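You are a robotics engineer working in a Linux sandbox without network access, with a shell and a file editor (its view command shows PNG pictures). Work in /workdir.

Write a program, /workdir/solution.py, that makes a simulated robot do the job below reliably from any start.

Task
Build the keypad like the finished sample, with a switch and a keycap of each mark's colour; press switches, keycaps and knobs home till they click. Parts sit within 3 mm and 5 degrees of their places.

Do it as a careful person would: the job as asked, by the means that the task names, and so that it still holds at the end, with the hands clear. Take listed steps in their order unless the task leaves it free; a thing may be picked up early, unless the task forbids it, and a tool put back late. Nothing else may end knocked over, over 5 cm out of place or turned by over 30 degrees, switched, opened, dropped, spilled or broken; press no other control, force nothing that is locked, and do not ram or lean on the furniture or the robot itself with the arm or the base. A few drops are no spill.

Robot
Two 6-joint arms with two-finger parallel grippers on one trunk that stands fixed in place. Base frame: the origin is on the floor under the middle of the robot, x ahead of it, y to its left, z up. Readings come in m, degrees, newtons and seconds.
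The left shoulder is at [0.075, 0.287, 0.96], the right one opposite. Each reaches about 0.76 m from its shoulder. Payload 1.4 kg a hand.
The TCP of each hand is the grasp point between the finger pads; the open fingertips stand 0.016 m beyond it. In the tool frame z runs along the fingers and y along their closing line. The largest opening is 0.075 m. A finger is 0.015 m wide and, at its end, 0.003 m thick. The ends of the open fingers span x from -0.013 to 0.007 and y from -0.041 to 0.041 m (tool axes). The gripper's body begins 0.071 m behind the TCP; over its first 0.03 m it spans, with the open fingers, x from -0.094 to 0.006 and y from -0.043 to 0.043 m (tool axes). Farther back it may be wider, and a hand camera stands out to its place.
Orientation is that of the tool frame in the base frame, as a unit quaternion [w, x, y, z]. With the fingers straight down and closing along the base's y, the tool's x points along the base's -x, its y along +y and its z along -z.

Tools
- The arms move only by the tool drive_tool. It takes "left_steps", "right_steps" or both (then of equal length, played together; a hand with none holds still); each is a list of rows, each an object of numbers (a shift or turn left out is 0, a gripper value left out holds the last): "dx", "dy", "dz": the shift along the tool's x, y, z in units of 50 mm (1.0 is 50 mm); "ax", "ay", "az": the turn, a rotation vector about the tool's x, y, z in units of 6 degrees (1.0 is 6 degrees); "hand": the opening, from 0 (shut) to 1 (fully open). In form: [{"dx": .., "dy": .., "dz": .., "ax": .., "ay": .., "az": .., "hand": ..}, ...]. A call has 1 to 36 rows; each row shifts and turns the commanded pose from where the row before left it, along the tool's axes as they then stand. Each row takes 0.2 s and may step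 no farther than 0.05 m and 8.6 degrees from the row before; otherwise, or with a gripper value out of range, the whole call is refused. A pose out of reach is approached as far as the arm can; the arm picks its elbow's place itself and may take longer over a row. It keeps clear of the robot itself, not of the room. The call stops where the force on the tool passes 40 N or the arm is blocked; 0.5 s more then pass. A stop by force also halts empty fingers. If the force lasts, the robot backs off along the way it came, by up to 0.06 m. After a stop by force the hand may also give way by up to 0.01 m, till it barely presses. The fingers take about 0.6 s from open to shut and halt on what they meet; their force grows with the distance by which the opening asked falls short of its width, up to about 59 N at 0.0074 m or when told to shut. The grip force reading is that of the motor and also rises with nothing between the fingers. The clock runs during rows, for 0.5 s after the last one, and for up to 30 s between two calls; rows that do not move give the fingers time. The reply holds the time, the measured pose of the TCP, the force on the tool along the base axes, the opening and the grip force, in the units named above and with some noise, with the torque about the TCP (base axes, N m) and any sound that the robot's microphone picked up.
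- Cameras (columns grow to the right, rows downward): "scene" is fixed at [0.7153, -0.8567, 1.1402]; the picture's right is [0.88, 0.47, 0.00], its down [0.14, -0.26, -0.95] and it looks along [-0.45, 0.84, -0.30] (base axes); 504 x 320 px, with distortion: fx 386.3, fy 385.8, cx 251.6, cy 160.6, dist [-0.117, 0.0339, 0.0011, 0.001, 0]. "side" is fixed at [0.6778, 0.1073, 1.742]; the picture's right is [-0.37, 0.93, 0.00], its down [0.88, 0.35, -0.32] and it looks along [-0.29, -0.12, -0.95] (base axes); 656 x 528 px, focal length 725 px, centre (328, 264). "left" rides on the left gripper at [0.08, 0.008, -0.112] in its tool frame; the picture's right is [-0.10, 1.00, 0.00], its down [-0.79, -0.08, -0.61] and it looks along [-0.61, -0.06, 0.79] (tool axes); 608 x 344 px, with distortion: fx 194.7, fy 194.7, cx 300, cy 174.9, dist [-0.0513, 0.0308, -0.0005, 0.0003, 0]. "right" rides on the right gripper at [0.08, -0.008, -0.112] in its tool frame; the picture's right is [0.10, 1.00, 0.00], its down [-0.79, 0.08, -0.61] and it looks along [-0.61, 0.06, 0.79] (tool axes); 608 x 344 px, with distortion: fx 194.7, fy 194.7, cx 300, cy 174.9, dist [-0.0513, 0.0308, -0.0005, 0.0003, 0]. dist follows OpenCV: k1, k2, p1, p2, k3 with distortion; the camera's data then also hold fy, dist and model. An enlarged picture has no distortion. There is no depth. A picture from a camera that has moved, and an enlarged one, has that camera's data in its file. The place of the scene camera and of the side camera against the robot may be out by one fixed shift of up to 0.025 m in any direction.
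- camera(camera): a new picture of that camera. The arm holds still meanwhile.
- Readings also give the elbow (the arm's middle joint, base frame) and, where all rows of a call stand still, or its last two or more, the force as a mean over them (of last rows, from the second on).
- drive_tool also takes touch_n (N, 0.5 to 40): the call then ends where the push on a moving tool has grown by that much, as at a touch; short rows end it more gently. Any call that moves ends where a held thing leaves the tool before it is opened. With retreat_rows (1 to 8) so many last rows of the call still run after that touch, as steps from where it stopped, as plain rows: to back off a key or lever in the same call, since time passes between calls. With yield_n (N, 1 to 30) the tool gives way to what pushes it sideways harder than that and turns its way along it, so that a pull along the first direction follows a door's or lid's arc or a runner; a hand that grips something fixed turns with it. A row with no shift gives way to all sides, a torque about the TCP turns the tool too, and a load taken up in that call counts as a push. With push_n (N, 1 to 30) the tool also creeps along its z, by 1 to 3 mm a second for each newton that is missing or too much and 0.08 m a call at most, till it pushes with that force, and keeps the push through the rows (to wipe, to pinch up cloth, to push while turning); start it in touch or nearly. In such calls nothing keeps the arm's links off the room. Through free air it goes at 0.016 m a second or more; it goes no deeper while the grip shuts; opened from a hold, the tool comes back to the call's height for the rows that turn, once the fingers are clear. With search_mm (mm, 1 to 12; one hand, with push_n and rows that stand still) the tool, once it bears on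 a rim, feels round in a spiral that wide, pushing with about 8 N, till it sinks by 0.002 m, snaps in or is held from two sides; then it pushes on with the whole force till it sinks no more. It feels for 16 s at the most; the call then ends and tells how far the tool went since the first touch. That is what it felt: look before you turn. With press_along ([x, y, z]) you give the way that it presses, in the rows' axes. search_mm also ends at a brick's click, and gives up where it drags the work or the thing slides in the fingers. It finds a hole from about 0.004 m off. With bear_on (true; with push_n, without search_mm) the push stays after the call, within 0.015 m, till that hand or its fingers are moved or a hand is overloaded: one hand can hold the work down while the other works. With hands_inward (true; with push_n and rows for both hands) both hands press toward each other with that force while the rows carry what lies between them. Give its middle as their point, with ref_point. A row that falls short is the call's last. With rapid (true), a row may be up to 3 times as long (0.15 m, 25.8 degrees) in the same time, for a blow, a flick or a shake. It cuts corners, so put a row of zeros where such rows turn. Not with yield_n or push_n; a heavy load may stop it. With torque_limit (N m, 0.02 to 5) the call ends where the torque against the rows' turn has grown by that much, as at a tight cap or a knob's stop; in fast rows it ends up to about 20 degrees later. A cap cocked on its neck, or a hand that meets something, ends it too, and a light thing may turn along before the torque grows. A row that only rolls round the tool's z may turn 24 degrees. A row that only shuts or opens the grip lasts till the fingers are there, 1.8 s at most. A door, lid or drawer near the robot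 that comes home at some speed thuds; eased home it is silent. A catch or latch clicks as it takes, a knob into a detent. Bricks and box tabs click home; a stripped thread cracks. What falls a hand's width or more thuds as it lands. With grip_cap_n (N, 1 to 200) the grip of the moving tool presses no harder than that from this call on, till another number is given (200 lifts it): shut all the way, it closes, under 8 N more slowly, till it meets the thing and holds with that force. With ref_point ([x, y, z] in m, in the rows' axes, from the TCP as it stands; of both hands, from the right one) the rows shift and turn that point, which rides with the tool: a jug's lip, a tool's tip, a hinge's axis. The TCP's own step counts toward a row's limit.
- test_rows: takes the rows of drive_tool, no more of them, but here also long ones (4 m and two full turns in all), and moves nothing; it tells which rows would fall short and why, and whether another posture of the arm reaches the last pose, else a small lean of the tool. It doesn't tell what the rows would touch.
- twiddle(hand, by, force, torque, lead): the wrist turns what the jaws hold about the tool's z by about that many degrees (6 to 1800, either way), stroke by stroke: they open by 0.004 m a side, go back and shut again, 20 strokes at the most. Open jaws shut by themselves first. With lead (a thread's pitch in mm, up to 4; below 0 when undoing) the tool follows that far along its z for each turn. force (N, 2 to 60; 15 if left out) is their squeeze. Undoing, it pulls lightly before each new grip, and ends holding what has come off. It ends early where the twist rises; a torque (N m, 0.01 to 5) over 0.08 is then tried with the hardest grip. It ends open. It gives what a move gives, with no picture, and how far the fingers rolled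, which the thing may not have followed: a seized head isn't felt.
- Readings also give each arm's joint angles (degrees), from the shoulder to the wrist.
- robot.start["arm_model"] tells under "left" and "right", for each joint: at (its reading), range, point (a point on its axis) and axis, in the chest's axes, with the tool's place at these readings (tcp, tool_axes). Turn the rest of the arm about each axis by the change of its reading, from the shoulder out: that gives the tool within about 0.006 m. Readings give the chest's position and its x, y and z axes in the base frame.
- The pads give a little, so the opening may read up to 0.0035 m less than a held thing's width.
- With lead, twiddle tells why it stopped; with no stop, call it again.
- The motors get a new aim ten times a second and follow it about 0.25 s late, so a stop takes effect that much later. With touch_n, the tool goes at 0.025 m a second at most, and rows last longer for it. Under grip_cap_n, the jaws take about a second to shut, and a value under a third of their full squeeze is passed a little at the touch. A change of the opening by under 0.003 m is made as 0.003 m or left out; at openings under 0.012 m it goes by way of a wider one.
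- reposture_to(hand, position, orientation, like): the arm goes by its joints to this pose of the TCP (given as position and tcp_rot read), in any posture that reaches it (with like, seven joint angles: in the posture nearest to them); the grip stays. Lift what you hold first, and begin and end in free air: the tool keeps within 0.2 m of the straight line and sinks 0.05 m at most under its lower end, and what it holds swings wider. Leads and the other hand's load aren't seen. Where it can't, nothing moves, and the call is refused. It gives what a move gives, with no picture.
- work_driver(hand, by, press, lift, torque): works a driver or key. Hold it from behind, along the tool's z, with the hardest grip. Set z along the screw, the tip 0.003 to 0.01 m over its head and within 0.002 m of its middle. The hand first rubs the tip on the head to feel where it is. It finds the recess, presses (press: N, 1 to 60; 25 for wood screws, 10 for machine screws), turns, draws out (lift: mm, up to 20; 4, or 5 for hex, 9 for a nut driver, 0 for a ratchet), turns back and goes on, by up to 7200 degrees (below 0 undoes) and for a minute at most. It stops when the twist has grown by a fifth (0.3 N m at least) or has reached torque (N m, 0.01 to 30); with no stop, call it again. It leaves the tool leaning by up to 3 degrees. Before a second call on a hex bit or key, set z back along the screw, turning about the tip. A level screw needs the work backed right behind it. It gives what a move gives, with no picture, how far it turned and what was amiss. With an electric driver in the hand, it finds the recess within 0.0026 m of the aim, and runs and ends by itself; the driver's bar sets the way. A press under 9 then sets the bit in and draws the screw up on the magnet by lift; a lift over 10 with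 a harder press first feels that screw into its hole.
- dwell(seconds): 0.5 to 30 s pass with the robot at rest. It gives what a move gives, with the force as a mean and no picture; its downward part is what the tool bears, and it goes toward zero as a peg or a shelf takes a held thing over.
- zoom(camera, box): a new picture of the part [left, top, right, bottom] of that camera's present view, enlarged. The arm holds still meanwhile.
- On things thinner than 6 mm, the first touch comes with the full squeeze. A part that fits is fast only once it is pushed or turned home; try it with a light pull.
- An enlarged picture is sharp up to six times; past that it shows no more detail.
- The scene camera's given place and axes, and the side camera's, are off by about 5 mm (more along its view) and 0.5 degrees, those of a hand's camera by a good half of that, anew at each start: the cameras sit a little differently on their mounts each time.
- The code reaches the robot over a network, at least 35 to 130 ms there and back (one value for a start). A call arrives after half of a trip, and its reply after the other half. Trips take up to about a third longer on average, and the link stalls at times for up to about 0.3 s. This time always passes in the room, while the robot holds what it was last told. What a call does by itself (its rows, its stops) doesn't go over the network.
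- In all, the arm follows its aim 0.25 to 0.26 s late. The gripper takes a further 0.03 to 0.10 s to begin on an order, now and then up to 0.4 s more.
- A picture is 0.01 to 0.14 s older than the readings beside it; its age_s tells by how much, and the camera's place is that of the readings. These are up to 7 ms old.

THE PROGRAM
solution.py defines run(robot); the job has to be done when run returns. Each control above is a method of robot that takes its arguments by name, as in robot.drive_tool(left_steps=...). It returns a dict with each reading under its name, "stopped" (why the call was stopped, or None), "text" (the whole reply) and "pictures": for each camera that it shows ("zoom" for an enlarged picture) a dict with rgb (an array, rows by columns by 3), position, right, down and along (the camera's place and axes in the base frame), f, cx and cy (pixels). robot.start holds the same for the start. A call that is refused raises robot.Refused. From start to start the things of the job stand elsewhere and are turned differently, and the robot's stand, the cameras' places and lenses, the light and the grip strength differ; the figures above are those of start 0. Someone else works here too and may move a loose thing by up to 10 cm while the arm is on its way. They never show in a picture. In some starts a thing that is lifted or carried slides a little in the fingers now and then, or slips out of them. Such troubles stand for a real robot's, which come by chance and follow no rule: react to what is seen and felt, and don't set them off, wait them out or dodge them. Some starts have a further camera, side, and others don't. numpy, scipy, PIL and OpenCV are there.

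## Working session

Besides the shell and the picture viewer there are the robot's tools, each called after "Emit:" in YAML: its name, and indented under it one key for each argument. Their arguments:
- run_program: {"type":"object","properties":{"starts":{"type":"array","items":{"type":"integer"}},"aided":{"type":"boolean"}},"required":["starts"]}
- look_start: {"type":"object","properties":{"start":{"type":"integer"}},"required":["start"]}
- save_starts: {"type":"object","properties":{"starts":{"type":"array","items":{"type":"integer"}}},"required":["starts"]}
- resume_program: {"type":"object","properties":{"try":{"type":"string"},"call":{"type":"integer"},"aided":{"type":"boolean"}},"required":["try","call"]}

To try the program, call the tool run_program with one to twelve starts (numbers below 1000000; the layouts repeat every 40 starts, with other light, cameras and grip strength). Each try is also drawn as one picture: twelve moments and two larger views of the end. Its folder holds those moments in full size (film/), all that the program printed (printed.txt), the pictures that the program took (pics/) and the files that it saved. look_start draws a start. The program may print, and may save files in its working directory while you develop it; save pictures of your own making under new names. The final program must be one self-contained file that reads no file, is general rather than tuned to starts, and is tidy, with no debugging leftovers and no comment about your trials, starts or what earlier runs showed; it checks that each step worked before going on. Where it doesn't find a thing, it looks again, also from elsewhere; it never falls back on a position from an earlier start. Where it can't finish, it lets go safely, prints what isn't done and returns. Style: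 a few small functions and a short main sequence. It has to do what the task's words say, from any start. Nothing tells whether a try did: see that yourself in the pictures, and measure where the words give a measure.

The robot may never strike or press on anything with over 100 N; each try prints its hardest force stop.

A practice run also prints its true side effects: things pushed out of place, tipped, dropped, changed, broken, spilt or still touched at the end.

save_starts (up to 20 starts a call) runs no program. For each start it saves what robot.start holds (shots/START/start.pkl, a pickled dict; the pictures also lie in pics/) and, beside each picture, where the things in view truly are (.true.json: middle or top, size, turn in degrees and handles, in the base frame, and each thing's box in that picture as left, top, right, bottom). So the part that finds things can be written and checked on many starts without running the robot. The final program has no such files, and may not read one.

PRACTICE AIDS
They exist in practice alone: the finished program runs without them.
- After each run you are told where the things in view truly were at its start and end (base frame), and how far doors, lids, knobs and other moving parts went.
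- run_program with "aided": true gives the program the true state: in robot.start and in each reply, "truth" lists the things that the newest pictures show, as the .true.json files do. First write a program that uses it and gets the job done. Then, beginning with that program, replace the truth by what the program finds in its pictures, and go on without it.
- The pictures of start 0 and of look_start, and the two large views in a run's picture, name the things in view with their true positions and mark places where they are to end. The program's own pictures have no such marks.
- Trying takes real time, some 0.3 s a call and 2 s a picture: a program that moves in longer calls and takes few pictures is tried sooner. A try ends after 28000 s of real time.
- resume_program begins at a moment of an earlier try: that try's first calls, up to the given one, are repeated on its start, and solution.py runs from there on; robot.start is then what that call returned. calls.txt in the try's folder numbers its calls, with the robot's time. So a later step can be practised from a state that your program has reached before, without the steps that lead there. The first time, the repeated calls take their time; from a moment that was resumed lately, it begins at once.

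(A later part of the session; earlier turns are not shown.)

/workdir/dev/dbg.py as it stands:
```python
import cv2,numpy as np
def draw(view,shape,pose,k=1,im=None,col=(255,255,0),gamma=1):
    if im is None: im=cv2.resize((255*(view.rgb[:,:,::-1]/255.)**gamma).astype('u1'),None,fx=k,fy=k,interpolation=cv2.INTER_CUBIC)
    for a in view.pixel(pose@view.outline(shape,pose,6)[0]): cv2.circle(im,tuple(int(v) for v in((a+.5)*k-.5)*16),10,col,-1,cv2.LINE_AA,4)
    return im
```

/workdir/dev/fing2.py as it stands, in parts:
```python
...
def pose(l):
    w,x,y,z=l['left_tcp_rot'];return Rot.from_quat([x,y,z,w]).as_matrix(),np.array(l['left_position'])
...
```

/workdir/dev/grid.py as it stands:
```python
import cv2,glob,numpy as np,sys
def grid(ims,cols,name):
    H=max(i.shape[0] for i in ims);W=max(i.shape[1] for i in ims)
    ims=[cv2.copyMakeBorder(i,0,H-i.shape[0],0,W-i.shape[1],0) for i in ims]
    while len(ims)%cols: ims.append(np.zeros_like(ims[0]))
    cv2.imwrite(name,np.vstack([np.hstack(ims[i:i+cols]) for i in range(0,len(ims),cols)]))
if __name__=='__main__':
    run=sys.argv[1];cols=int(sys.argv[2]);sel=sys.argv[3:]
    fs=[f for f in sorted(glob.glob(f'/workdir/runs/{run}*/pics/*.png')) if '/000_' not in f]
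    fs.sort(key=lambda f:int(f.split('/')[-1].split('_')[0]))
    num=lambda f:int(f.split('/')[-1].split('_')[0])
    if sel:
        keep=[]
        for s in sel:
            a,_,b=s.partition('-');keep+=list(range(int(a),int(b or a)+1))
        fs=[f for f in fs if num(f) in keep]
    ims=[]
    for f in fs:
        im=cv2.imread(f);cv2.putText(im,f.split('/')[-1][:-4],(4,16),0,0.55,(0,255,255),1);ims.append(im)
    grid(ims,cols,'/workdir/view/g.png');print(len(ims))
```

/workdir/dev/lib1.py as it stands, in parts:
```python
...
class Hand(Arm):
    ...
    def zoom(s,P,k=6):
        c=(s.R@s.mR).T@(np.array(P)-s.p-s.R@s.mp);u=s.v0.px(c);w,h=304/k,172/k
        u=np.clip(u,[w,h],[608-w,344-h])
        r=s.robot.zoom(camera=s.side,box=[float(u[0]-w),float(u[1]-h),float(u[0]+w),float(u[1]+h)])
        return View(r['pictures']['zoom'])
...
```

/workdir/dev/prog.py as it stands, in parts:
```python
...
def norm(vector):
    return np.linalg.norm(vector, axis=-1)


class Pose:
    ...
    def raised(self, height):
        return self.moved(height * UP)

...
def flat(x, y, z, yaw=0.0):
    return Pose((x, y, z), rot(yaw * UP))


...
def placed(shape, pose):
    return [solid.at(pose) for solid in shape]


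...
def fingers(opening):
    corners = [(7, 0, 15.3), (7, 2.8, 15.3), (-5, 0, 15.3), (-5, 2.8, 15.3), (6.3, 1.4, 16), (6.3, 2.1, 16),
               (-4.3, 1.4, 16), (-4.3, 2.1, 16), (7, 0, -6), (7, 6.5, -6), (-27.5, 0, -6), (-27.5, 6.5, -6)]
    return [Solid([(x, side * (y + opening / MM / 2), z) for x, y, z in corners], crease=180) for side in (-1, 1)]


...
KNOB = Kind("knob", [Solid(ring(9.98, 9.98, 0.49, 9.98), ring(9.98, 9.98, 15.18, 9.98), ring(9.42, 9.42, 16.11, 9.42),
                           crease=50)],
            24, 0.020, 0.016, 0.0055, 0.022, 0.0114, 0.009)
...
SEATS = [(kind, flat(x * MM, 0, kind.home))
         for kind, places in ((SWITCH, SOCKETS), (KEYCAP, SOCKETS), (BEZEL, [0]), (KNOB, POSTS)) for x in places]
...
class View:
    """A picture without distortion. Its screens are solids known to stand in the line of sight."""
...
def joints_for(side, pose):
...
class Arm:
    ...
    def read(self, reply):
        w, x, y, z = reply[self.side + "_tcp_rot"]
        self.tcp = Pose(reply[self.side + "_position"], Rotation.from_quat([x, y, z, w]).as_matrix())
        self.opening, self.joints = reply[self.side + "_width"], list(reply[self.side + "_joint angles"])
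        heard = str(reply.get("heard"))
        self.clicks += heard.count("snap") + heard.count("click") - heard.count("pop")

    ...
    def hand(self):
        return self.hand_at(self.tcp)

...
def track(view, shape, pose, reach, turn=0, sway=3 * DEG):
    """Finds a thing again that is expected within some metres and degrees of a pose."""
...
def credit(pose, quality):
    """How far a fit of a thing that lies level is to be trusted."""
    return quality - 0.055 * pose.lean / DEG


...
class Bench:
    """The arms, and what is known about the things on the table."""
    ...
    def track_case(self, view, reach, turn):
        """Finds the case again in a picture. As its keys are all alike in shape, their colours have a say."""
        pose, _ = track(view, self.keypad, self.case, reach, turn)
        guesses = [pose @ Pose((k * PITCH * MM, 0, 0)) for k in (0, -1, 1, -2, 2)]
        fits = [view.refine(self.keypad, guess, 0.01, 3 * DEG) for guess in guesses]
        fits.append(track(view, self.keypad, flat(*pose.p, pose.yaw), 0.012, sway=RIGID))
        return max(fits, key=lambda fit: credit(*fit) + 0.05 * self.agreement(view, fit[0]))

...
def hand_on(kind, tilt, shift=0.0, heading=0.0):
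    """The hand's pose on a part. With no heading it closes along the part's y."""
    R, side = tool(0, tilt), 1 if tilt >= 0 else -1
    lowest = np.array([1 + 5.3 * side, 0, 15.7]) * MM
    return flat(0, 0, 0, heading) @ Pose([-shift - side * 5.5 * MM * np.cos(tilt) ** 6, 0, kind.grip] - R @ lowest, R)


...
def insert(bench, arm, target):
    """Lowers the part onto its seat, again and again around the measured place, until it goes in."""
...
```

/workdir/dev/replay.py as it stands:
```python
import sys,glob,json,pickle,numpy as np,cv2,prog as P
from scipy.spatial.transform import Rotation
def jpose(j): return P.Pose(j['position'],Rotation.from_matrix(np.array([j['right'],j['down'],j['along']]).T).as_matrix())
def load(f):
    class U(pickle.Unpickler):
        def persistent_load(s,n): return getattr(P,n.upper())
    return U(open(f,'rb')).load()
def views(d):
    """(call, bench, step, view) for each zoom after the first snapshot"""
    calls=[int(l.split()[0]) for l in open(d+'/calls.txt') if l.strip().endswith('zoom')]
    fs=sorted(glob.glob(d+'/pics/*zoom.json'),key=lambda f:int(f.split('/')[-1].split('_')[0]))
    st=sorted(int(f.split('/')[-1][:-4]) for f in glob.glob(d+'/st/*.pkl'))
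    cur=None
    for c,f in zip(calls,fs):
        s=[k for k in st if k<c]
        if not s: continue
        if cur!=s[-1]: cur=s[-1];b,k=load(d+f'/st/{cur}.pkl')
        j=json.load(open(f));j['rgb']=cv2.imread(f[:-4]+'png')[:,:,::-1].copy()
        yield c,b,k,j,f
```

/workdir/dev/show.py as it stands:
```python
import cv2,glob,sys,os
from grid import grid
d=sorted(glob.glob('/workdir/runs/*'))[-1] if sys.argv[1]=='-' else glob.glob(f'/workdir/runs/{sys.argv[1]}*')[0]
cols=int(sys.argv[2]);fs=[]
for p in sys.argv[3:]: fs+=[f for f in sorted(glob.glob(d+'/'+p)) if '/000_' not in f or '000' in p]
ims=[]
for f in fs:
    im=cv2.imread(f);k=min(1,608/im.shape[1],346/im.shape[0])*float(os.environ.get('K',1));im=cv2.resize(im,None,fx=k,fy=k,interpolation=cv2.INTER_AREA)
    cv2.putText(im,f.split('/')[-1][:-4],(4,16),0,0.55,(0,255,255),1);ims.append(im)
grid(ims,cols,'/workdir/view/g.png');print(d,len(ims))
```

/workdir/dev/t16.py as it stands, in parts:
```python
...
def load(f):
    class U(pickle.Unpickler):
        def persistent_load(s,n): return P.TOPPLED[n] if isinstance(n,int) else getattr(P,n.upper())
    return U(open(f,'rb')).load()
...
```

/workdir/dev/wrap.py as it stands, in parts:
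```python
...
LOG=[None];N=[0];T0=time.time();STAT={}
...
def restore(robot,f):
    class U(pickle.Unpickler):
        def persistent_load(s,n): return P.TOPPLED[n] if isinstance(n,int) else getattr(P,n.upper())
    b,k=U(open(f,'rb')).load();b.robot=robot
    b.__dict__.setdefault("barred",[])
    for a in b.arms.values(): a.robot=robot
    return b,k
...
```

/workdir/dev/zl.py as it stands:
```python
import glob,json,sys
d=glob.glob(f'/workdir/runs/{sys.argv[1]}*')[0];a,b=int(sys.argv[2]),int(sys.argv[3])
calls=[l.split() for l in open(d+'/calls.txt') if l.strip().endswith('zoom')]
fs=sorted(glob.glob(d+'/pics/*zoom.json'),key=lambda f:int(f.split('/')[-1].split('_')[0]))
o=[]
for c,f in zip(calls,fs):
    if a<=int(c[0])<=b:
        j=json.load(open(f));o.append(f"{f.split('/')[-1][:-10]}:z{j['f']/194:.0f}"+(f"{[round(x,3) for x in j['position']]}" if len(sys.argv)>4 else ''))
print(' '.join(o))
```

```bash
cd /workdir/dev; K=0.75 python3 show.py 043_start7007 4 'pics/628_*png' 'pics/633_*png' 'pics/638_*png' 'pics/643_*png'; cp ../view/g.png ../view/g1.png;  K=0.75 python3 show.py 043_start7035 4 'pics/635_*png' 'pics/640_*png' 'pics/645_*png' 'pics/648_*png'; cp ../view/g.png ../view/g2.png; python3 zl.py 043_start7021 520 575; K=0.75 python3 show.py 043_start7021 4 'pics/649_*png' 'pics/655_*png' 'pics/669_*png' 'pics/685_*png'; python3 -c "
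import cv2,numpy as np
cv2.imwrite('/workdir/view/g.png',np.vstack([cv2.imread(f'/workdir/view/g{k}.png') for k in (1,2,'')]))"; grep -h "slipped" /workdir/runs/03[3-9]*/printed.txt /workdir/runs/04*/printed.txt | grep -o "[a-z]* [a-z]*: it slipped[^,]*" | awk '{print $2}' | sort | uniq -c
```

```text
/workdir/runs/043_start7007 4
/workdir/runs/043_start7035 4
574:z2 577:z6 579:z6 584:z2 587:z6 589:z6 602:z2 604:z3 607:z6 609:z6 611:z6 622:z3 625:z6 628:z6
/workdir/runs/043_start7021 4
     10 keycap:
      9 knob:
     15 switch:
```

View /workdir/view/g.png

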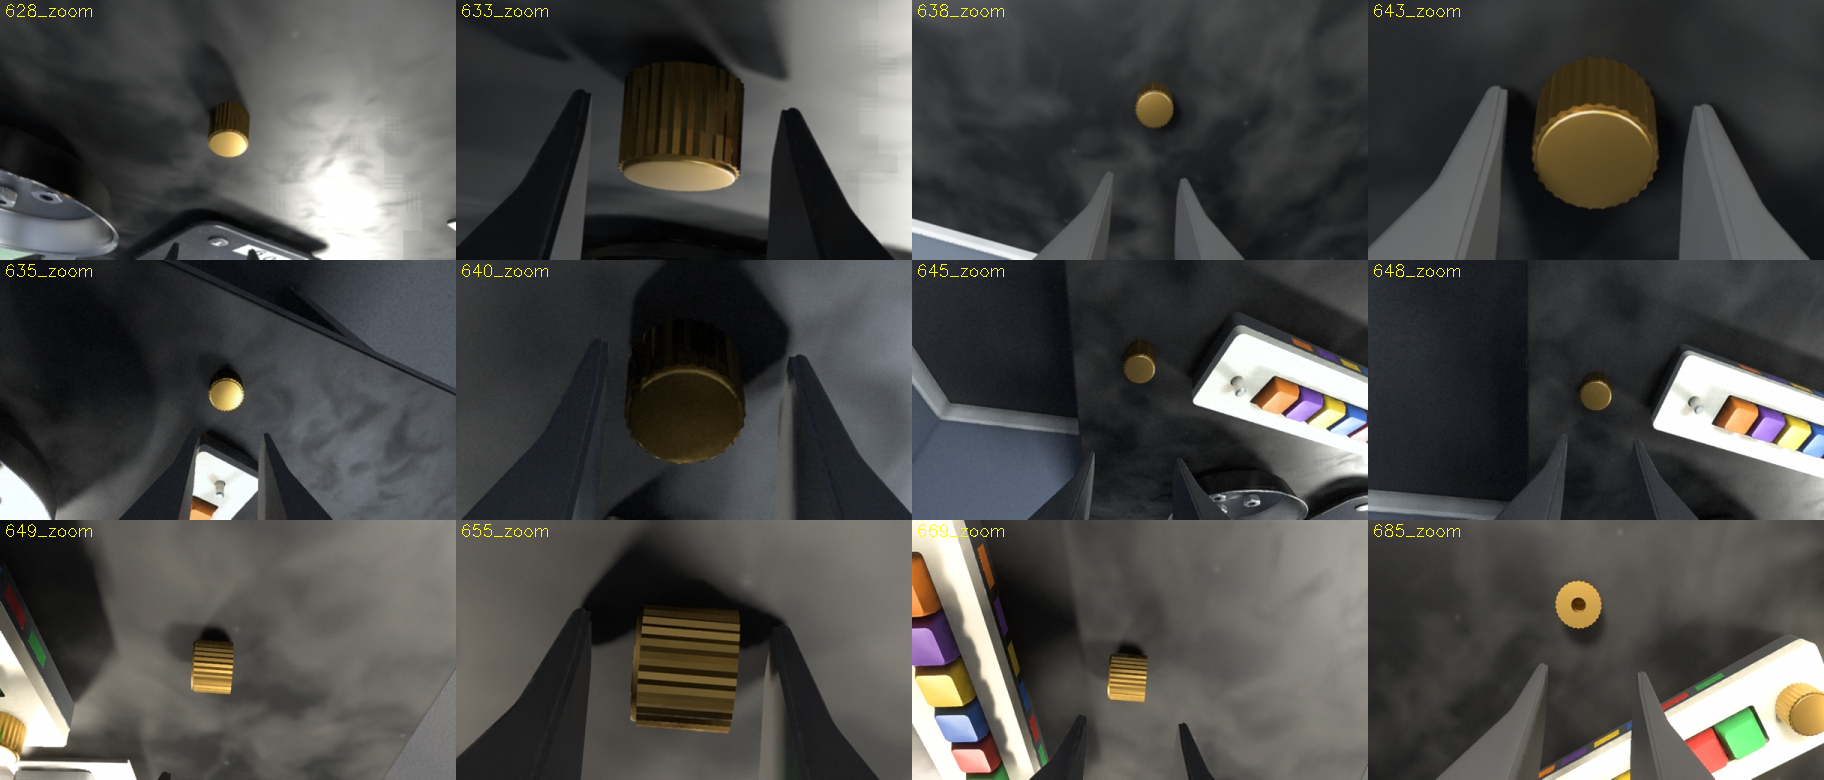

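```bash
cd /workdir; grep "#### step 8 \|#### step 3 " runs/044_start7035/log.txt runs/044_start7003/log.txt; c=$(grep "#### step 8 " runs/044_start7035/log.txt | awk '{print $5}'); cat > solution.py <<E
import sys; sys.path.insert(0,'/workdir/dev')
import wrap,prog as P
wrap.RESUME='/workdir/runs/044_start7035/st/$c.pkl'
known=P.Bench.known
P.Bench.known=lambda s,k,c:[] if (k.name,c)==('keycap','blue') and not s.barred else known(s,k,c)
run=wrap.run
E
echo $c
```

```text
runs/044_start7035/log.txt:#### step 3 call 162
runs/044_start7035/log.txt:#### step 8 call 340
runs/044_start7003/log.txt:#### step 3 call 242
runs/044_start7003/log.txt:#### step 8 call 467
340
```

Emit:
resume_program:
  try: "044_start7035"
  call: 340

```text
start 7035: the program crashed; ended at 596 s after 0 calls; force stops 0; side effects: none; picture: runs/045_start7035/film.png
truly, at the start (base frame, m): keypad case middle [0.509, -0.173, 0.768], turned -101.0 degrees; keypad bezel middle [0.355, -0.03, 0.754], turned -90.0 degrees; green key switch middle [0.427, 0.065, 0.758], turned 34.0 degrees; green keycap middle [0.432, -0.24, 0.755], turned 179.0 degrees; red key switch middle [0.296, -0.058, 0.758], turned -160.0 degrees; red keycap middle [0.303, -0.216, 0.755], turned 111.0 degrees; blue key switch middle [0.522, 0.025, 0.758], turned -147.0 degrees; blue keycap middle [0.405, -0.181, 0.755], turned 3.0 degrees; yellow key switch middle [0.301, 0.111, 0.758], turned -93.0 degrees; yellow keycap middle [0.346, 0.115, 0.755], turned -148.0 degrees; purple key switch middle [0.468, 0.01, 0.758], turned -43.0 degrees; purple keycap middle [0.342, -0.166, 0.755], turned 133.0 degrees; orange key switch middle [0.351, 0.268, 0.758], turned 80.0 degrees; orange keycap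 middle [0.519, 0.066, 0.755], turned 89.0 degrees; brass knob middle [0.421, -0.131, 0.758], turned 101.0 degrees; brass knob middle [0.511, -0.303, 0.758], turned -86.0 degrees
truly, at the end (base frame, m): keypad case middle [0.509, -0.173, 0.768], turned -101.0 degrees; keypad bezel middle [0.355, -0.03, 0.754], turned -90.0 degrees; green key switch middle [0.518, -0.126, 0.769], turned -9.0 degrees; green keycap middle [0.518, -0.126, 0.777], turned 169.0 degrees; red key switch middle [0.514, -0.145, 0.768], turned -101.0 degrees; red keycap middle [0.514, -0.145, 0.777], turned 170.0 degrees; blue key switch middle [0.511, -0.164, 0.769], turned -101.0 degrees; blue keycap middle [0.405, -0.181, 0.755], turned 3.0 degrees; yellow key switch middle [0.507, -0.182, 0.769], turned -11.0 degrees; yellow keycap middle [0.346, 0.115, 0.755], turned -148.0 degrees; purple key switch middle [0.503, -0.201, 0.769], turned -101.0 degrees; purple keycap middle [0.342, -0.166, 0.755], turned 133.0 degrees; orange key switch middle [0.5, -0.22, 0.769], turned 79.0 degrees; orange keycap middle [0.564, 0.155, 0.755], turned 96.0 degrees; brass knob middle [0.421, -0.131, 0.758], turned 101.0 degrees; brass knob middle [0.511, -0.303, 0.758], turned -86.0 degrees
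Traceback (most recent call last):
  File "/workdir/dev/wrap.py", line 135, in run
    try: P.run(robot)
         ~~~~~^^^^^^^
  File "/workdir/dev/prog.py", line 1669, in run
    build(bench, kind, seat, colour)
    ~~~~~^^^^^^^^^^^^^^^^^^^^^^^^^^^
  File "/workdir/dev/wrap.py", line 127, in build
    snapshot(bench,k);return b0(bench,kind,seat,colour)
    ~~~~~~~~^^^^^^^^^
  File "/workdir/dev/wrap.py", line 114, in snapshot
    os.makedirs('st',exist_ok=True);Pk(open(f'st/{r.n}.pkl','wb')).dump((b,k));log(f'#### step {k} call {r.n}')
                                    ~~~~~~~~~~~~~~~~~~~~~~~~~~~~~~~~~~~^^^^^^^
_pickle.PicklingError: Can't pickle <class 'prog.Bench'>: it's not the same object as prog.Bench
```

```bash
cd /workdir; sed -i 's/        snapshot(bench,k);return b0/        RESUME or snapshot(bench,k);return b0/' dev/wrap.py; grep -n "RESUME or" dev/wrap.py
```

```text
127:        RESUME or snapshot(bench,k);return b0(bench,kind,seat,colour)
```

Emit:
resume_program:
  try: "044_start7035"
  call: 340

```text
start 7035: the program ran to its end; ended at 1310 s after 346 calls; force stops 0; side effects: none; picture: runs/046_start7035/film.png
truly, at the start (base frame, m): keypad case middle [0.509, -0.173, 0.768], turned -101.0 degrees; keypad bezel middle [0.355, -0.03, 0.754], turned -90.0 degrees; green key switch middle [0.427, 0.065, 0.758], turned 34.0 degrees; green keycap middle [0.432, -0.24, 0.755], turned 179.0 degrees; red key switch middle [0.296, -0.058, 0.758], turned -160.0 degrees; red keycap middle [0.303, -0.216, 0.755], turned 111.0 degrees; blue key switch middle [0.522, 0.025, 0.758], turned -147.0 degrees; blue keycap middle [0.405, -0.181, 0.755], turned 3.0 degrees; yellow key switch middle [0.301, 0.111, 0.758],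 turned -93.0 degrees; yellow keycap middle [0.346, 0.115, 0.755], turned -148.0 degrees; purple key switch middle [0.468, 0.01, 0.758], turned -43.0 degrees; purple keycap middle [0.342, -0.166, 0.755], turned 133.0 degrees; orange key switch middle [0.351, 0.268, 0.758], turned 80.0 degrees; orange keycap middle [0.519, 0.066, 0.755], turned 89.0 degrees; brass knob middle [0.421, -0.131, 0.758], turned 101.0 degrees; brass knob middle [0.511, -0.303, 0.758], turned -86.0 degrees
truly, at the end (base frame, m): keypad case middle [0.431, -0.045, 0.768], turned -87.0 degrees; keypad bezel middle [0.432, -0.046, 0.77], turned -87.0 degrees; green keycap middle [0.428, 0.002, 0.777], turned -176.0 degrees; red keycap middle [0.429, -0.017, 0.777], turned -176.0 degrees; blue keycap middle [0.431, -0.036, 0.777], turned 94.0 degrees; yellow key switch middle [0.432, -0.055, 0.769], turned 4.0 degrees; yellow keycap middle [0.432, -0.055, 0.777], turned -176.0 degrees; purple key switch middle [0.433, -0.074, 0.769], turned -86.0 degrees; purple keycap middle [0.433, -0.074, 0.777], turned 94.0 degrees; orange key switch middle [0.434, -0.093, 0.769], turned 94.0 degrees; orange keycap middle [0.434, -0.093, 0.777], turned 94.0 degrees; brass knob middle [0.436, -0.121, 0.782], turned -59.0 degrees; brass knob middle [0.427, 0.031, 0.782], turned 143.0 degrees; finished sample keypad middle [0.468, 0.21, 0.772], turned -90.0 degrees
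truly, parts that move: parts scale tare button slides from 0 (shut) to 2 (open) mm: -0 at the start, -0 to -0 on the way, -0 at the end
{'calls': 228, 'setbacks': {'blue keycap: it is not to be seen': 1, 'brass knob: it is not in its seat': 1, 'brass knob: it does not go in': 1, 'Not done: green switch': 1, 'Not done: red switch': 1, 'Not done: blue switch': 1, 'Not done: yellow switch': 1, 'Not done: purple switch': 1, 'Not done: orange switch': 1, 'Not done: green keycap': 1, 'Not done: red keycap': 1}, 'relay': 3, 'poke': 1} real 468
```

```bash
cd /workdir/runs; awk '/== brass knob/{f=1} f' 046_start7035/log.txt | cut -c1-200 | grep -v "scan\|take" | sed 's/case q/q/; s/agree/a/; s/ rim.*//; s/held q[^ ]* //' | head -60
```

```text
== brass knob t=1018.1 real 273
  plan w20 brass knob right cost 0.0  tilt 0 from <[ 510.5 -300.7  749.9] [-1.4  1.5 90. ]> q0.82 to <[-76.   0.  22.] [ 0.  0. 30.]> 
  gripped 18.7 lag [-1.4 -3.1  2.9]
   see v078 W q0.57 lean 0.0 a 5 d[0.2 0.3 0. ] rel <[ 4.   1.4 25.2] [ 0.1 -0.4 -0. ]>
   see v079  q0.44 lean 0.0 a 0 d[ 0.2  0.1 -0. ] rel <[-0.4 -1.  22.7] [0.2 0.1 0.4]>
   see v080  q0.43 lean 0.1 a 0 d[ 0.2  0.1 -0.2] rel <[-1.4  0.1 17.4] [-0.   0.2  0.1]>
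   see v081  q0.43 lean 0.1 a 0 d[ 0.3  0.1 -0.2] rel <[-2.2  0.1  8.7] [-0.1  0.2  0. ]>
   press 3.5
   see v082  q0.44 lean 0.1 a 0 d[ 0.3  0.1 -0.2] rel <[-2.2  0.1  8.8] [0.1 0.7 0.1]>
   see v083  q0.44 lean 0.2 a 0 d[ 0.2  0.1 -0.2] rel <[-1.7 -0.4  8.7] [ 0.   0.5 -0.2]>
   press 3.5
   see v084  q0.45 lean 0.2 a 0 d[ 0.3  0.1 -0.2] rel <[-1.7 -0.3  8.6] [ 0.2  0.8 -0. ]>
   press 9
   press 16
   press 22
   press 28
   see v085  q0.46 lean 0.2 a 0 d[ 0.2  0.  -0.1] rel <[-2.1  0.2  1.2] [0.6 0.4 0.2]>
   see v086  q0.42 lean 0.2 a 2
  inspect v087 None q0.29
!! brass knob: it is not in its seat
== brass knob t=1089.1 real 320
  plan w20 brass knob right cost 0.0  tilt 0 from <[ 349.2 -196.4  754.3] [ -0.6  -0.2 -60. ]> q0.75 to <[-76.   0.  22.] [  -0.   -0. -135.]> 
  gripped 18.3 lag [ 0.  -2.5  4.8]
   see v091 W q0.81 lean 0.0 a 5 d[0.5 0.1 0.2] rel <[ 0.4 -4.2 34.4] [-0.4 -0.1 -0.4]>
   see v092  q0.49 lean 0.0 a 2 d[ 0.6  0.1 -0. ] rel <[ 3.6  0.4 26.3] [ 0.3 -0.1  0.6]>
   see v093  q0.49 lean 0.0 a 2 d[ 0.6  0.1 -0. ] rel <[-0.2 -0.8 25.2] [-0.2  0.4 -0.2]>
   see v094  q0.50 lean 0.0 a 2 d[0.6 0.1 0. ] rel <[ 1.7 -0.  24.9] [-0.1  0.3 -0.1]>
   see v095  q0.49 lean 0.0 a 2 d[0.5 0.  0.3] rel <[ 0.8  0.  25.3] [-0.7 -0.6 -0.2]>
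   press 3.5
   see v096  q0.51 lean 0.0 a 2 d[0.5 0.1 0.1] rel <[-0.1  0.3 24.8] [-0.3  0.4 -0.2]>
   see v097  q0.50 lean 0.1 a 2 d[0.6 0.1 0. ] rel <[-0.7 -0.2 24.8] [-0.2  0.7 -0.2]>
  heard snap
   press 3.5
   see v098  q0.53 lean 0.1 a 2 d[ 0.9  0.1 -0.2] rel <[-5.6  2.4 14.6] [-0.1  0.7 -0.6]>
   see v099  q0.51 lean 0.1 a 2 d[ 0.7  0.2 -0.1] rel <[-0.2  0.3 15. ] [ 0.5  0.2 -0.1]>
   press 3.5
   see v100  q0.50 lean 0.1 a 2 d[ 0.7  0.2 -0.2] rel <[-0.3 -0.1 14.8] [-0.1  0.5 -0.3]>
   see v101  q0.51 lean 0.1 a 2 d[ 0.8  0.1 -0.2] rel <[-1.2 -1.3 14.8] [0.2 0.1 0. ]>
   see v102  q0.50 lean 0.1 a 2 d[0.4 0.1 0.2] rel <[ 0.8  0.  15.4] [ 0.   0.3 -0.1]>
   press 3.5
   see v103  q0.50 lean 0.1 a 2 d[0.5 0.1 0.1] rel <[ 0.5 -0.3 15.3] [-0.2  0.1  0. ]>
   see v104  q0.51 lean 0.1 a 2 d[0.6 0.1 0. ] rel <[-0.3  0.6 15.1] [-0.2  0.2  0.1]>
   press 3.5
   see v105  q0.51 lean 0.1 a 2 d[ 0.7  0.2 -0.1] rel <[-0.5  0.4 15.2] [-0.4  0.5  0.2]>
   see v106  q0.52 lean 0.1 a 2 d[ 0.7  0.2 -0.1] rel <[-2.2 -1.  14.9] [0.1 0.  0.1]>
   see v107  q0.49 lean 0.1 a 2 d[ 0.4 -0.1  0.3] rel <[ 2.1  1.6 15.8] [0.4 0.2 0.1]>
   see v108  q0.50 lean 0.1 a 2 d[0.6 0.1 0.1] rel <[-0.9 -0.7 15. ] [-0.   0.2 -0. ]>
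   press 3.5
   see v109  q0.50 lean 0.1 a 2 d[ 0.7  0.1 -0.1] rel <[-1.  -0.9 14.9] [-0.1  0.8 -0.3]>
   see v110  q0.54 lean 0.1 a 2 d[ 0.8  0.1 -0.2] rel <[-4.3  0.  14.8] [-0.1 -0.  -0.1]>
   see v111  q0.49 lean 0.1 a 2 d[ 0.7  0.1 -0. ] rel <[ 3.1 -0.9 15.2] [ 0.1 -0.1  0. ]>
!! brass knob: it does not go in
  POKE
   see v112 W q0.59 lean 0.0 a 6
   see v113  q0.34 lean 0.1 a 3
   see v114  q0.33 lean 0.1 a 3
   press 9
   press 16
   press 22
   press 28
```

```bash
cd /workdir/dev; K=1 python3 show.py 046_start7035 3 'v085*' 'v087*' 'v112*'; cd ../runs; python3 - <<'E'
import glob,re,numpy as np
q={}
for f in sorted(glob.glob('03[3-9]*/log.txt')+glob.glob('04*/log.txt')):
    for seg in open(f).read().split('\n== ')[1:]:
        for m in re.finditer(r'inspect v\d+ (.*) q(\S+)',seg): q.setdefault(seg.split()[1],[]).append((float(m[2]),f[:13]))
for k,v in q.items(): print(k,len(v),np.percentile([a for a,_ in v],[5,25,50,75]),sorted(v)[:6])
E
```

```text
/workdir/runs/046_start7035 3
switch 347 [0.72 0.77 0.8  0.84] [(0.63, '038_start4029'), (0.67, '037_start4021'), (0.69, '037_start4021'), (0.69, '038_start4036'), (0.69, '039_start4024'), (0.71, '037_start4027')]
keycap 192 [0.73 0.82 0.87 0.9 ] [(0.63, '036_start3018'), (0.64, '036_start3018'), (0.67, '036_start3018'), (0.68, '037_start4027'), (0.69, '039_start4037'), (0.7, '036_start3015')]
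bezel 31 [0.915 0.94  0.95  0.96 ] [(0.88, '039_start4024'), (0.91, '038_start4034'), (0.92, '038_start4029'), (0.93, '035_start3016'), (0.93, '042_start6006'), (0.94, '037_start4024')]
knob 64 [0.6715 0.74   0.78   0.8125] [(0.22, '036_start3015'), (0.29, '046_start7035'), (0.65, '038_start4038'), (0.67, '037_start4021'), (0.68, '036_start3015'), (0.68, '038_start4035')]
```

View /workdir/view/g.png

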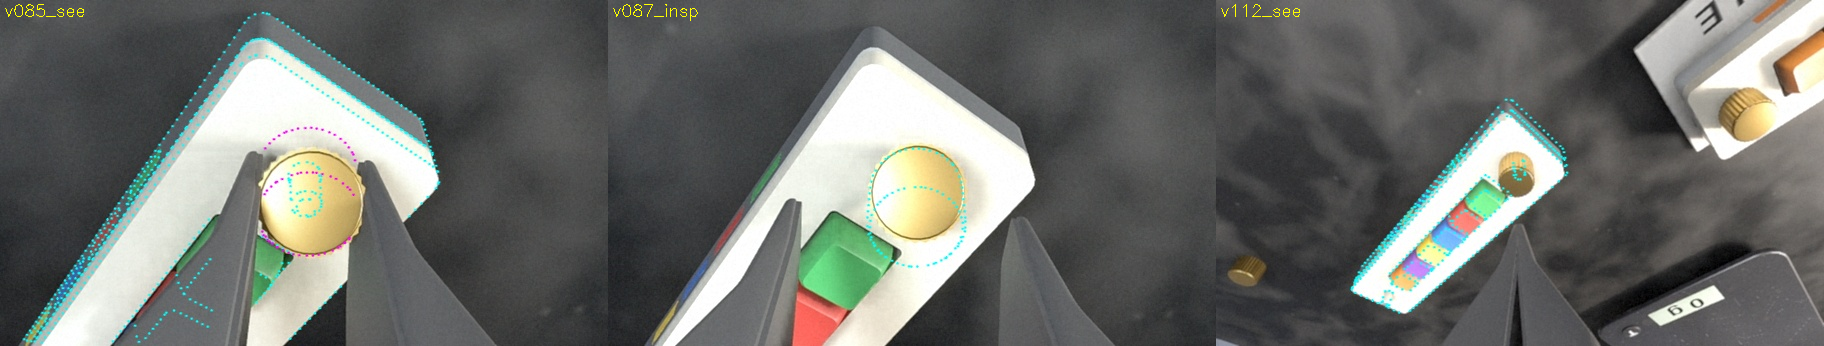

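```bash
cd /workdir/dev; K=0.75 python3 show.py 046_start7035 4 'v077*' 'v078*' 'v079*' 'v081*' 'v082*' 'v084*' 'v092*' 'v098*'; grep -A16 "== brass knob t=1018" ../runs/046_start7035/log.txt | grep -o "v0[0-9]* .*held q[^ ]*" | sed 's/case q.*held//'
```

```text
/workdir/runs/046_start7035 8
v078 W  q0.86/0.62
v079   q0.93/0.61/0.61/0.48/0.49/0.38
v080   q0.92/0.58/0.58/0.48/0.50/0.39
v081   q0.98/0.59/0.59/0.50/0.48/0.44
v082   q0.98/0.61/0.61/0.51/0.48/0.45
v083   q0.98/0.62/0.62/0.52/0.49/0.47
v084   q0.98/0.61/0.61/0.52/0.50/0.46
```

View /workdir/view/g.png

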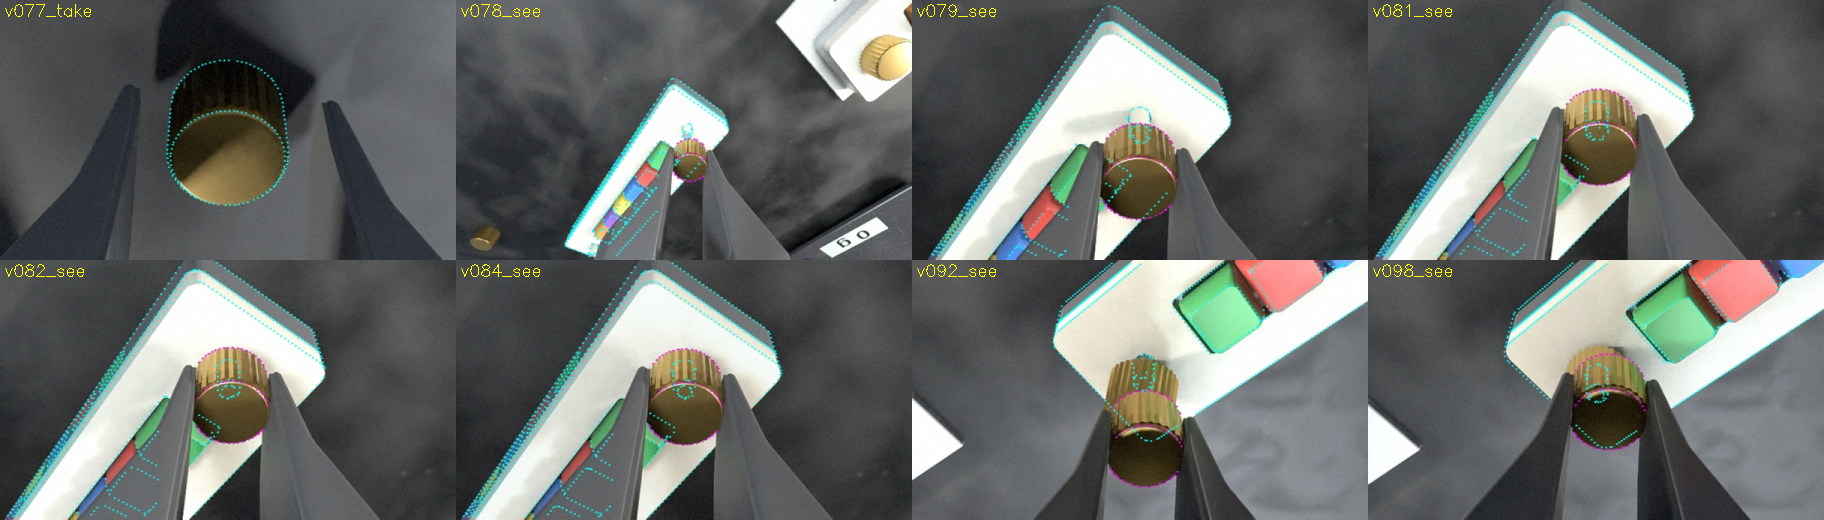

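```bash
cd /workdir/dev; ls ../runs/046_start7035/pics | grep png | sort -n | tail -45 | tr '\n' ' '; grep -n "v07[0-6]\|v06[89]" ../runs/046_start7035/log.txt | cut -c1-220; python3 - <<'E'
import glob,json
fs=sorted(glob.glob('/workdir/runs/046_start7035/pics/*zoom.json'),key=lambda f:int(f.split('/')[-1].split('_')[0]))
print([(f.split('/')[-1][:3],round(json.load(open(f))['f']/194,1)) for f in fs[-58:-36]])
E
```

```text
615_zoom.png 620_zoom.png 622_zoom.png 624_zoom.png 626_zoom.png 628_zoom.png 630_zoom.png 633_zoom.png 639_zoom.png 643_zoom.png 645_zoom.png 648_zoom.png 650_zoom.png 654_zoom.png 656_zoom.png 658_zoom.png 660_zoom.png 663_zoom.png 665_zoom.png 667_zoom.png 669_zoom.png 671_zoom.png 673_zoom.png 675_zoom.png 677_zoom.png 679_zoom.png 681_zoom.png 683_zoom.png 685_zoom.png 687_zoom.png 690_zoom.png 692_zoom.png 694_zoom.png 696_zoom.png 708_zoom.png 710_zoom.png 712_zoom.png 721_zoom.png 724_zoom.png 727_zoom.png 729_zoom.png 733_zoom.png 735_zoom.png 737_zoom.png 745_zoom.png 101:  inspect v068 <[-0.2  0.   0.3] [0.3 1.  0.2]> q0.80
104:   take v069 q0.86 tip [-19.9   1.5  18. ] lean 0.3
105:   take v070 q0.86 tip [-20.9  -0.3   2.2] lean 0.4
107:   see v071 W case q0.71 lean 0.0 agree 5 held q0.91/0.71 d[0.1 0.1 0.7] rel <[ 1.9 52.9 41.9] [0.6 0.1 0.1]> rim 19.4
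108:   see v072  case q0.48 lean 0.0 agree 6 held q0.93/0.74/0.74/0.51/0.46/0.52 d[0.1 0.1 0.7] rel <[-0.5  2.2 31.1] [0.1 0.1 0.1]> rim 19.4
109:   see v073  case q0.38 lean 0.0 agree 6 held q0.86/0.68/0.68/0.42/0.45/0.38 d[0.1 0.1 0.5] rel <[ 0.6  0.9 23.4] [ 0.2  0.  -0. ]> rim 19.4
111:  inspect v074 <[0.9 0.3 1.6] [-0.3 -0.2 -0.2]> q0.96
113:  scan v075 2 []
115:   take v076 q0.67 tip [-3.7 -1.2 21.2] lean 0.1
[('575', 4.0), ('577', 4.0), ('579', 4.0), ('585', 4.0), ('587', 1.7), ('590', 2.0), ('592', 2.0), ('596', 1.8), ('598', 1.8), ('600', 1.8), ('608', 1.8), ('610', 2.2), ('613', 6.0), ('615', 6.0), ('620', 1.8), ('622', 4.0), ('624', 4.0), ('626', 4.0), ('628', 4.0), ('630', 4.0), ('633', 4.0), ('639', 4.0)]
```

```bash
cd /workdir/dev; cat > t30.py <<'E'
import sys,json,cv2,numpy as np,glob,pickle,re
import wrap,prog as P
from replay import jpose
from dbg import draw
from grid import grid
wrap.save=lambda *a:'';wrap.LOG[0]=open('/dev/null','w')
d='/workdir/runs/046_start7035/pics/'
b,k=wrap.restore(None,'/workdir/runs/044_start7035/st/340.pkl');arm=b.arms['right'];b.fitted=P.SEATS[:13]
def view(n):
    j=json.load(open(d+f'{n}_zoom.json'));j['rgb']=cv2.imread(d+f'{n}_zoom.png')[:,:,::-1].copy()
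    arm.tcp=jpose(j)@arm.mount.inv;v=P.View(j,arm.hand@arm.mount,P.placed(P.fingers(.0187),arm.hand))
    v.screens+=P.placed(P.KNOB.shape,arm.hand@P.hand_on(P.KNOB,0).inv);return v
ims=[]
for n in (620,622,626):
    v=view(n);c0=P.flat(.431,-.045,.752,np.radians(-87))
    if n==620: b.case=c0;c,q=b.track_case(v,.032,8);print('track',c,q)
    else: c=best[0]
    fits=[]
    for dz in (-15,-10,-5,0,5,10,15):
        s=(c@(-.06,0,.014)-v.pose.p);s/=P.norm(s)
        g=P.flat(*(c.p+s*dz*.001),c.yaw)
        f,q=P.track(v,b.keypad,g,.005 if n==620 else .003,sway=3*P.DEG if n==620 else P.RIGID);fits.append((f,q));print(n,dz,f,f'{q:.2f}')
    best=max(fits,key=lambda f:f[1]);ims.append(draw(v,b.keypad,best[0],gamma=.7))
grid(ims,3,'/workdir/view/g.png')
E
python3 t30.py
```

```text
track <[432.4 -39.2 730.1] [  0.   -0.  -87.1]> 0.35242322087287903
620 -15 <[431.2 -37.3 753.7] [  4.7  -7.5 -87.2]> 0.56
620 -10 <[434.6 -36.7 728.9] [  4.4  -8.1 -87.2]> 0.50
620 -5 <[434.7 -38.8 729.5] [  6.8  -5.7 -87. ]> 0.48
620 0 <[435.2 -40.  726.3] [  5.9  -6.4 -87.1]> 0.50
620 5 <[435.3 -39.4 724.4] [  7.2  -4.6 -86.9]> 0.60
620 10 <[435.6 -38.7 722.3] [  8.4  -2.9 -86.7]> 0.63
620 15 <[436.1 -39.8 718.8] [  8.1  -3.1 -86.7]> 0.59
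622 -15 <[432.8 -34.  738.3] [  0.   -0.  -86.4]> 0.24
622 -10 <[433.7 -35.1 733.6] [  0.   -0.  -86.4]> 0.26
622 -5 <[433.6 -41.2 727.5] [ -0.    0.  -87.5]> 0.33
622 0 <[434.6 -42.5 722.9] [  0.   -0.  -87.3]> 0.31
622 5 <[435.2 -43.1 720.5] [  0.   -0.  -87.2]> 0.30
622 10 <[436.2 -45.  713.8] [  0.   -0.  -87.3]> 0.30
622 15 <[437.  -46.3 709.4] [  0.   -0.  -87.3]> 0.31
626 -15 <[432.  -34.2 740.4] [ -0.    0.  -87.6]> 0.36
626 -10 <[433.2 -36.  734.2] [ -0.    0.  -87.6]> 0.37
626 -5 <[432.7 -39.8 737.8] [ -0.    0.  -87.6]> 0.37
626 0 <[434.2 -42.4 729.8] [ -0.    0.  -87.6]> 0.36
626 5 <[435.6 -44.7 722.5] [ -0.    0.  -87.6]> 0.38
626 10 <[436.8 -46.8 716. ] [ -0.    0.  -87.6]> 0.36
626 15 <[437.4 -47.8 712.8] [  0.    0.  -87.6]> 0.38
```

```bash
cd /workdir/dev; cat > t31.py <<'E'
exec(open('t30.py').read().split('ims=[]')[0])
print(np.degrees(arm.skews),np.degrees(arm.skew))
ims=[]
for n in (620,654,724,733):
    v=view(n);c=P.flat(.431,-.045,.752,np.radians(-87))
    print(n,'hand',arm.hand,np.degrees(P.joints_for('right',arm.tcp)))
    fits=[]
    for dz in (-20,0,20):
      f,q=P.track(v,b.keypad,c.raised(dz*.001),.032,8)
      for i in range(3): f,q=P.track(v,b.keypad,f,.005,sway=3*P.DEG)
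      fits.append((f,q));print('  ',f,f'{q:.2f} lean {f.lean/P.DEG:.1f}')
    best=max(fits,key=lambda f:f[1]);ims.append(draw(v,b.keypad,best[0],gamma=.7))
grid(ims[:2],2,'/workdir/view/g.png')
E
python3 t31.py; grep -n "SLID\|OFF" ../runs/046_start7035/log.txt | cut -c1-150
```

```text
[[-0.8  4.8  0. ]
 [-0.4  4.9  0. ]
 [-0.6  4.8  0. ]
 [-0.7  4.8  0. ]
 [-0.7  4.8  0. ]
 [-0.7  4.8  0. ]
 [-0.7  4.8  0. ]
 [-0.7  4.8  0. ]
 [-0.7  4.8  0. ]
 [-0.7  4.8  0. ]
 [-0.8  4.7  0. ]
 [-0.7  4.8  0. ]
 [-0.7  4.8  0. ]
 [-0.7  4.8  0. ]
 [-0.7  4.8  0. ]] [-0.7  4.8  0. ]
620 hand <[427.7  41.3 826.8] [ -86.3 -157.6   -0.4]> [37.5 52.5 64.  58.6  1.1 94.9]
   <[435.4 -36.7 723. ] [ 10.4  -0.8 -86.5]> 0.64 lean 9.5
   <[435.2 -38.7 725. ] [  8.   -3.9 -86.8]> 0.63 lean 8.0
   <[430.1 -31.4 759.6] [  6.1  -5.8 -87. ]> 0.64 lean 7.6
654 hand <[417.3  47.1 835.6] [-166.9   65.7    0.9]> [ 48.7  52.1  62.3  60.5   1.4 -88.2]
   <[417.6 -32.8 757. ] [ -1.1   0.8 -87.5]> 0.77 lean 1.3
   <[419.1 -51.2 758.1] [ -0.5   0.2 -87.5]> 0.81 lean 0.5
   <[419.6 -70.1 757.7] [ -0.6   0.6 -87.5]> 0.76 lean 0.8
724 hand <[ 353.1 -188.   827.2] [ -0.1 179.7  -0.2]> [ 18.2  22.4 113.5  39.1   0.5  18.1]
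   <[432.9 -40.7 754.6] [ -0.6  -0.4 -88.6]> 0.85 lean 0.7
   <[432.9 -40.7 754.6] [ -0.6  -0.4 -88.5]> 0.85 lean 0.6
   <[432.9 -40.7 754.7] [ -0.6  -0.4 -88.6]> 0.85 lean 0.7
733 hand <[ 444.3 -116.5  828.7] [102.4 147.9  -0.4]> [19.4 36.1 92.3 46.9  0.4 88.9]
   <[435.5 -55.9 759.3] [  1.8   0.  -87.5]> 0.77 lean 1.6
   <[434.9 -37.5 758.9] [  0.8  -0.9 -87.7]> 0.89 lean 1.1
   <[434.9 -37.5 758.9] [  0.8  -0.9 -87.7]> 0.89 lean 1.1
```

View /workdir/view/g.png

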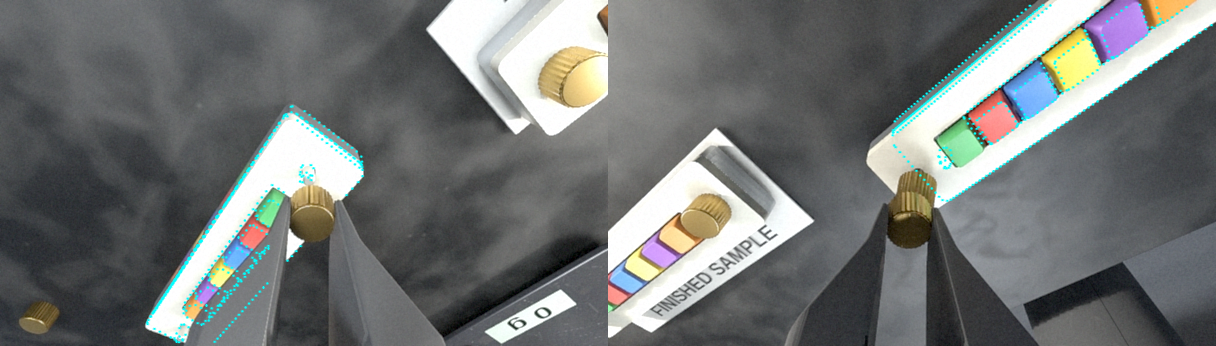

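```bash
cd /workdir/dev; cat > t31.py <<'E'
exec(open('t30.py').read().split('ims=[]')[0])
ims=[]
for n in (620,622,626):
    v=view(n)
    if n==620: c=P.flat(.428,-.037,.758,np.radians(-87.3))
    fits=[]
    for dz in range(-12,17,4):
      for sway in (P.RIGID,1.5*P.DEG):
        s=(c@(-.06,0,.014)-v.pose.p);s/=-s[2]
        f,q=P.track(v,b.keypad,P.flat(*(c.p-s*dz*.001),c.yaw),.012 if n==620 else .004,sway=sway)
        fits.append((f,q))
      print(n,dz,*[f'{f} {q:.2f}' for f,q in fits[-2:]])
    best=max(fits,key=lambda f:P.credit(*f));ims.append(draw(v,b.keypad,best[0],gamma=.7));c=best[0]
grid(ims,3,'/workdir/view/g.png')
E
python3 t31.py
```

```text
620 -12 <[432.2 -38.4 731.4] [  0.    0.  -87.2]> 0.38 <[434.4 -38.9 731.4] [  5.3  -6.9 -87.1]> 0.55
620 -8 <[431.3 -37.4 737.1] [  0.   -0.  -87.2]> 0.34 <[434.  -38.8 734.6] [  4.9  -7.7 -87.1]> 0.44
620 -4 <[429.  -33.1 752.9] [  0.    0.  -87.2]> 0.42 <[430.5 -30.7 756.7] [  7.8  -3.9 -86.9]> 0.59
620 0 <[427.8 -31.5 759.2] [  0.    0.  -87.3]> 0.55 <[430.1 -31.4 759.5] [  5.8  -5.6 -87. ]> 0.65
620 4 <[427.8 -31.5 759.3] [  0.    0.  -87.4]> 0.57 <[430.1 -31.3 759.6] [  5.9  -5.5 -87. ]> 0.65
620 8 <[427.8 -31.5 759.2] [  0.    0.  -87.3]> 0.57 <[430.1 -31.4 759.5] [  5.8  -5.5 -87. ]> 0.65
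620 12 <[426.9 -27.2 762.2] [ -0.   -0.  -87.5]> 0.44 <[429.6 -28.1 761.9] [  5.1  -6.8 -87.1]> 0.59
620 16 <[426.9 -27.2 762.2] [ -0.   -0.  -87.5]> 0.43 <[429.  -25.6 765.6] [  7.1  -4.5 -86.9]> 0.61
622 -12 <[428.9 -34.  753.4] [ -0.    0.  -87.5]> 0.44 <[428.7 -33.7 751.6] [ -0.5   2.4 -87.4]> 0.54
622 -8 <[427.8 -32.2 759.8] [ -0.    0.  -87.5]> 0.60 <[427.7 -32.4 758.6] [ -0.6   1.  -87.5]> 0.62
622 -4 <[427.8 -32.2 759.8] [ -0.    0.  -87.5]> 0.59 <[427.5 -32.1 759.8] [ -0.7   1.1 -87.5]> 0.64
622 0 <[427.8 -32.2 759.8] [ -0.    0.  -87.5]> 0.60 <[427.5 -32.1 759.8] [ -0.7   1.1 -87.5]> 0.65
622 4 <[427.8 -32.2 759.8] [ -0.    0.  -87.5]> 0.60 <[427.5 -32.1 759.8] [ -0.7   1.1 -87.6]> 0.65
622 8 <[427.  -31.  764.2] [ -0.    0.  -87.5]> 0.56 <[426.8 -31.1 764.2] [ -0.6   0.4 -87.6]> 0.56
622 12 <[425.7 -29.  771.6] [ -0.    0.  -87.5]> 0.61 <[425.7 -29.6 770.9] [ -1.   -0.  -87.7]> 0.58
622 16 <[425.2 -24.9 773.7] [ -0.    0.  -87.6]> 0.46 <[425.4 -21.3 771.5] [  4.1   4.6 -86.6]> 0.48
626 -12 <[428.6 -32.9 759.3] [ -0.    0.  -87.6]> 0.58 <[428.3 -32.9 759.6] [ -0.9   0.9 -87.7]> 0.66
626 -8 <[428.6 -32.9 759.3] [ -0.    0.  -87.6]> 0.58 <[428.3 -32.9 759.6] [ -0.9   0.9 -87.6]> 0.66
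626 -4 <[428.6 -32.9 759.4] [ -0.    0.  -87.6]> 0.58 <[428.3 -32.9 759.6] [ -0.9   0.9 -87.7]> 0.66
626 0 <[426.9 -30.  768.6] [ -0.    0.  -87.6]> 0.55 <[426.9 -30.7 768. ] [ -1.1  -0.  -87.7]> 0.58
626 4 <[425.7 -27.9 775.1] [  0.    0.  -87.6]> 0.50 <[425.1 -28.  778.1] [ -1.   -1.  -87.8]> 0.51
626 8 <[424.1 -25.2 783.5] [  0.   -0.  -87.6]> 0.50 <[423.7 -25.6 786.9] [ -1.   -1.8 -87.9]> 0.51
626 12 <[423.6 -24.4 785.9] [ -0.   -0.  -87.6]> 0.49 <[423.3 -25.2 788.7] [ -1.1  -2.  -87.9]> 0.50
626 16 <[424.4 -20.  789.1] [  0.   -0.  -87.8]> 0.33 <[425.4 -19.  788.6] [  3.7  -1.1 -87.5]> 0.31
```

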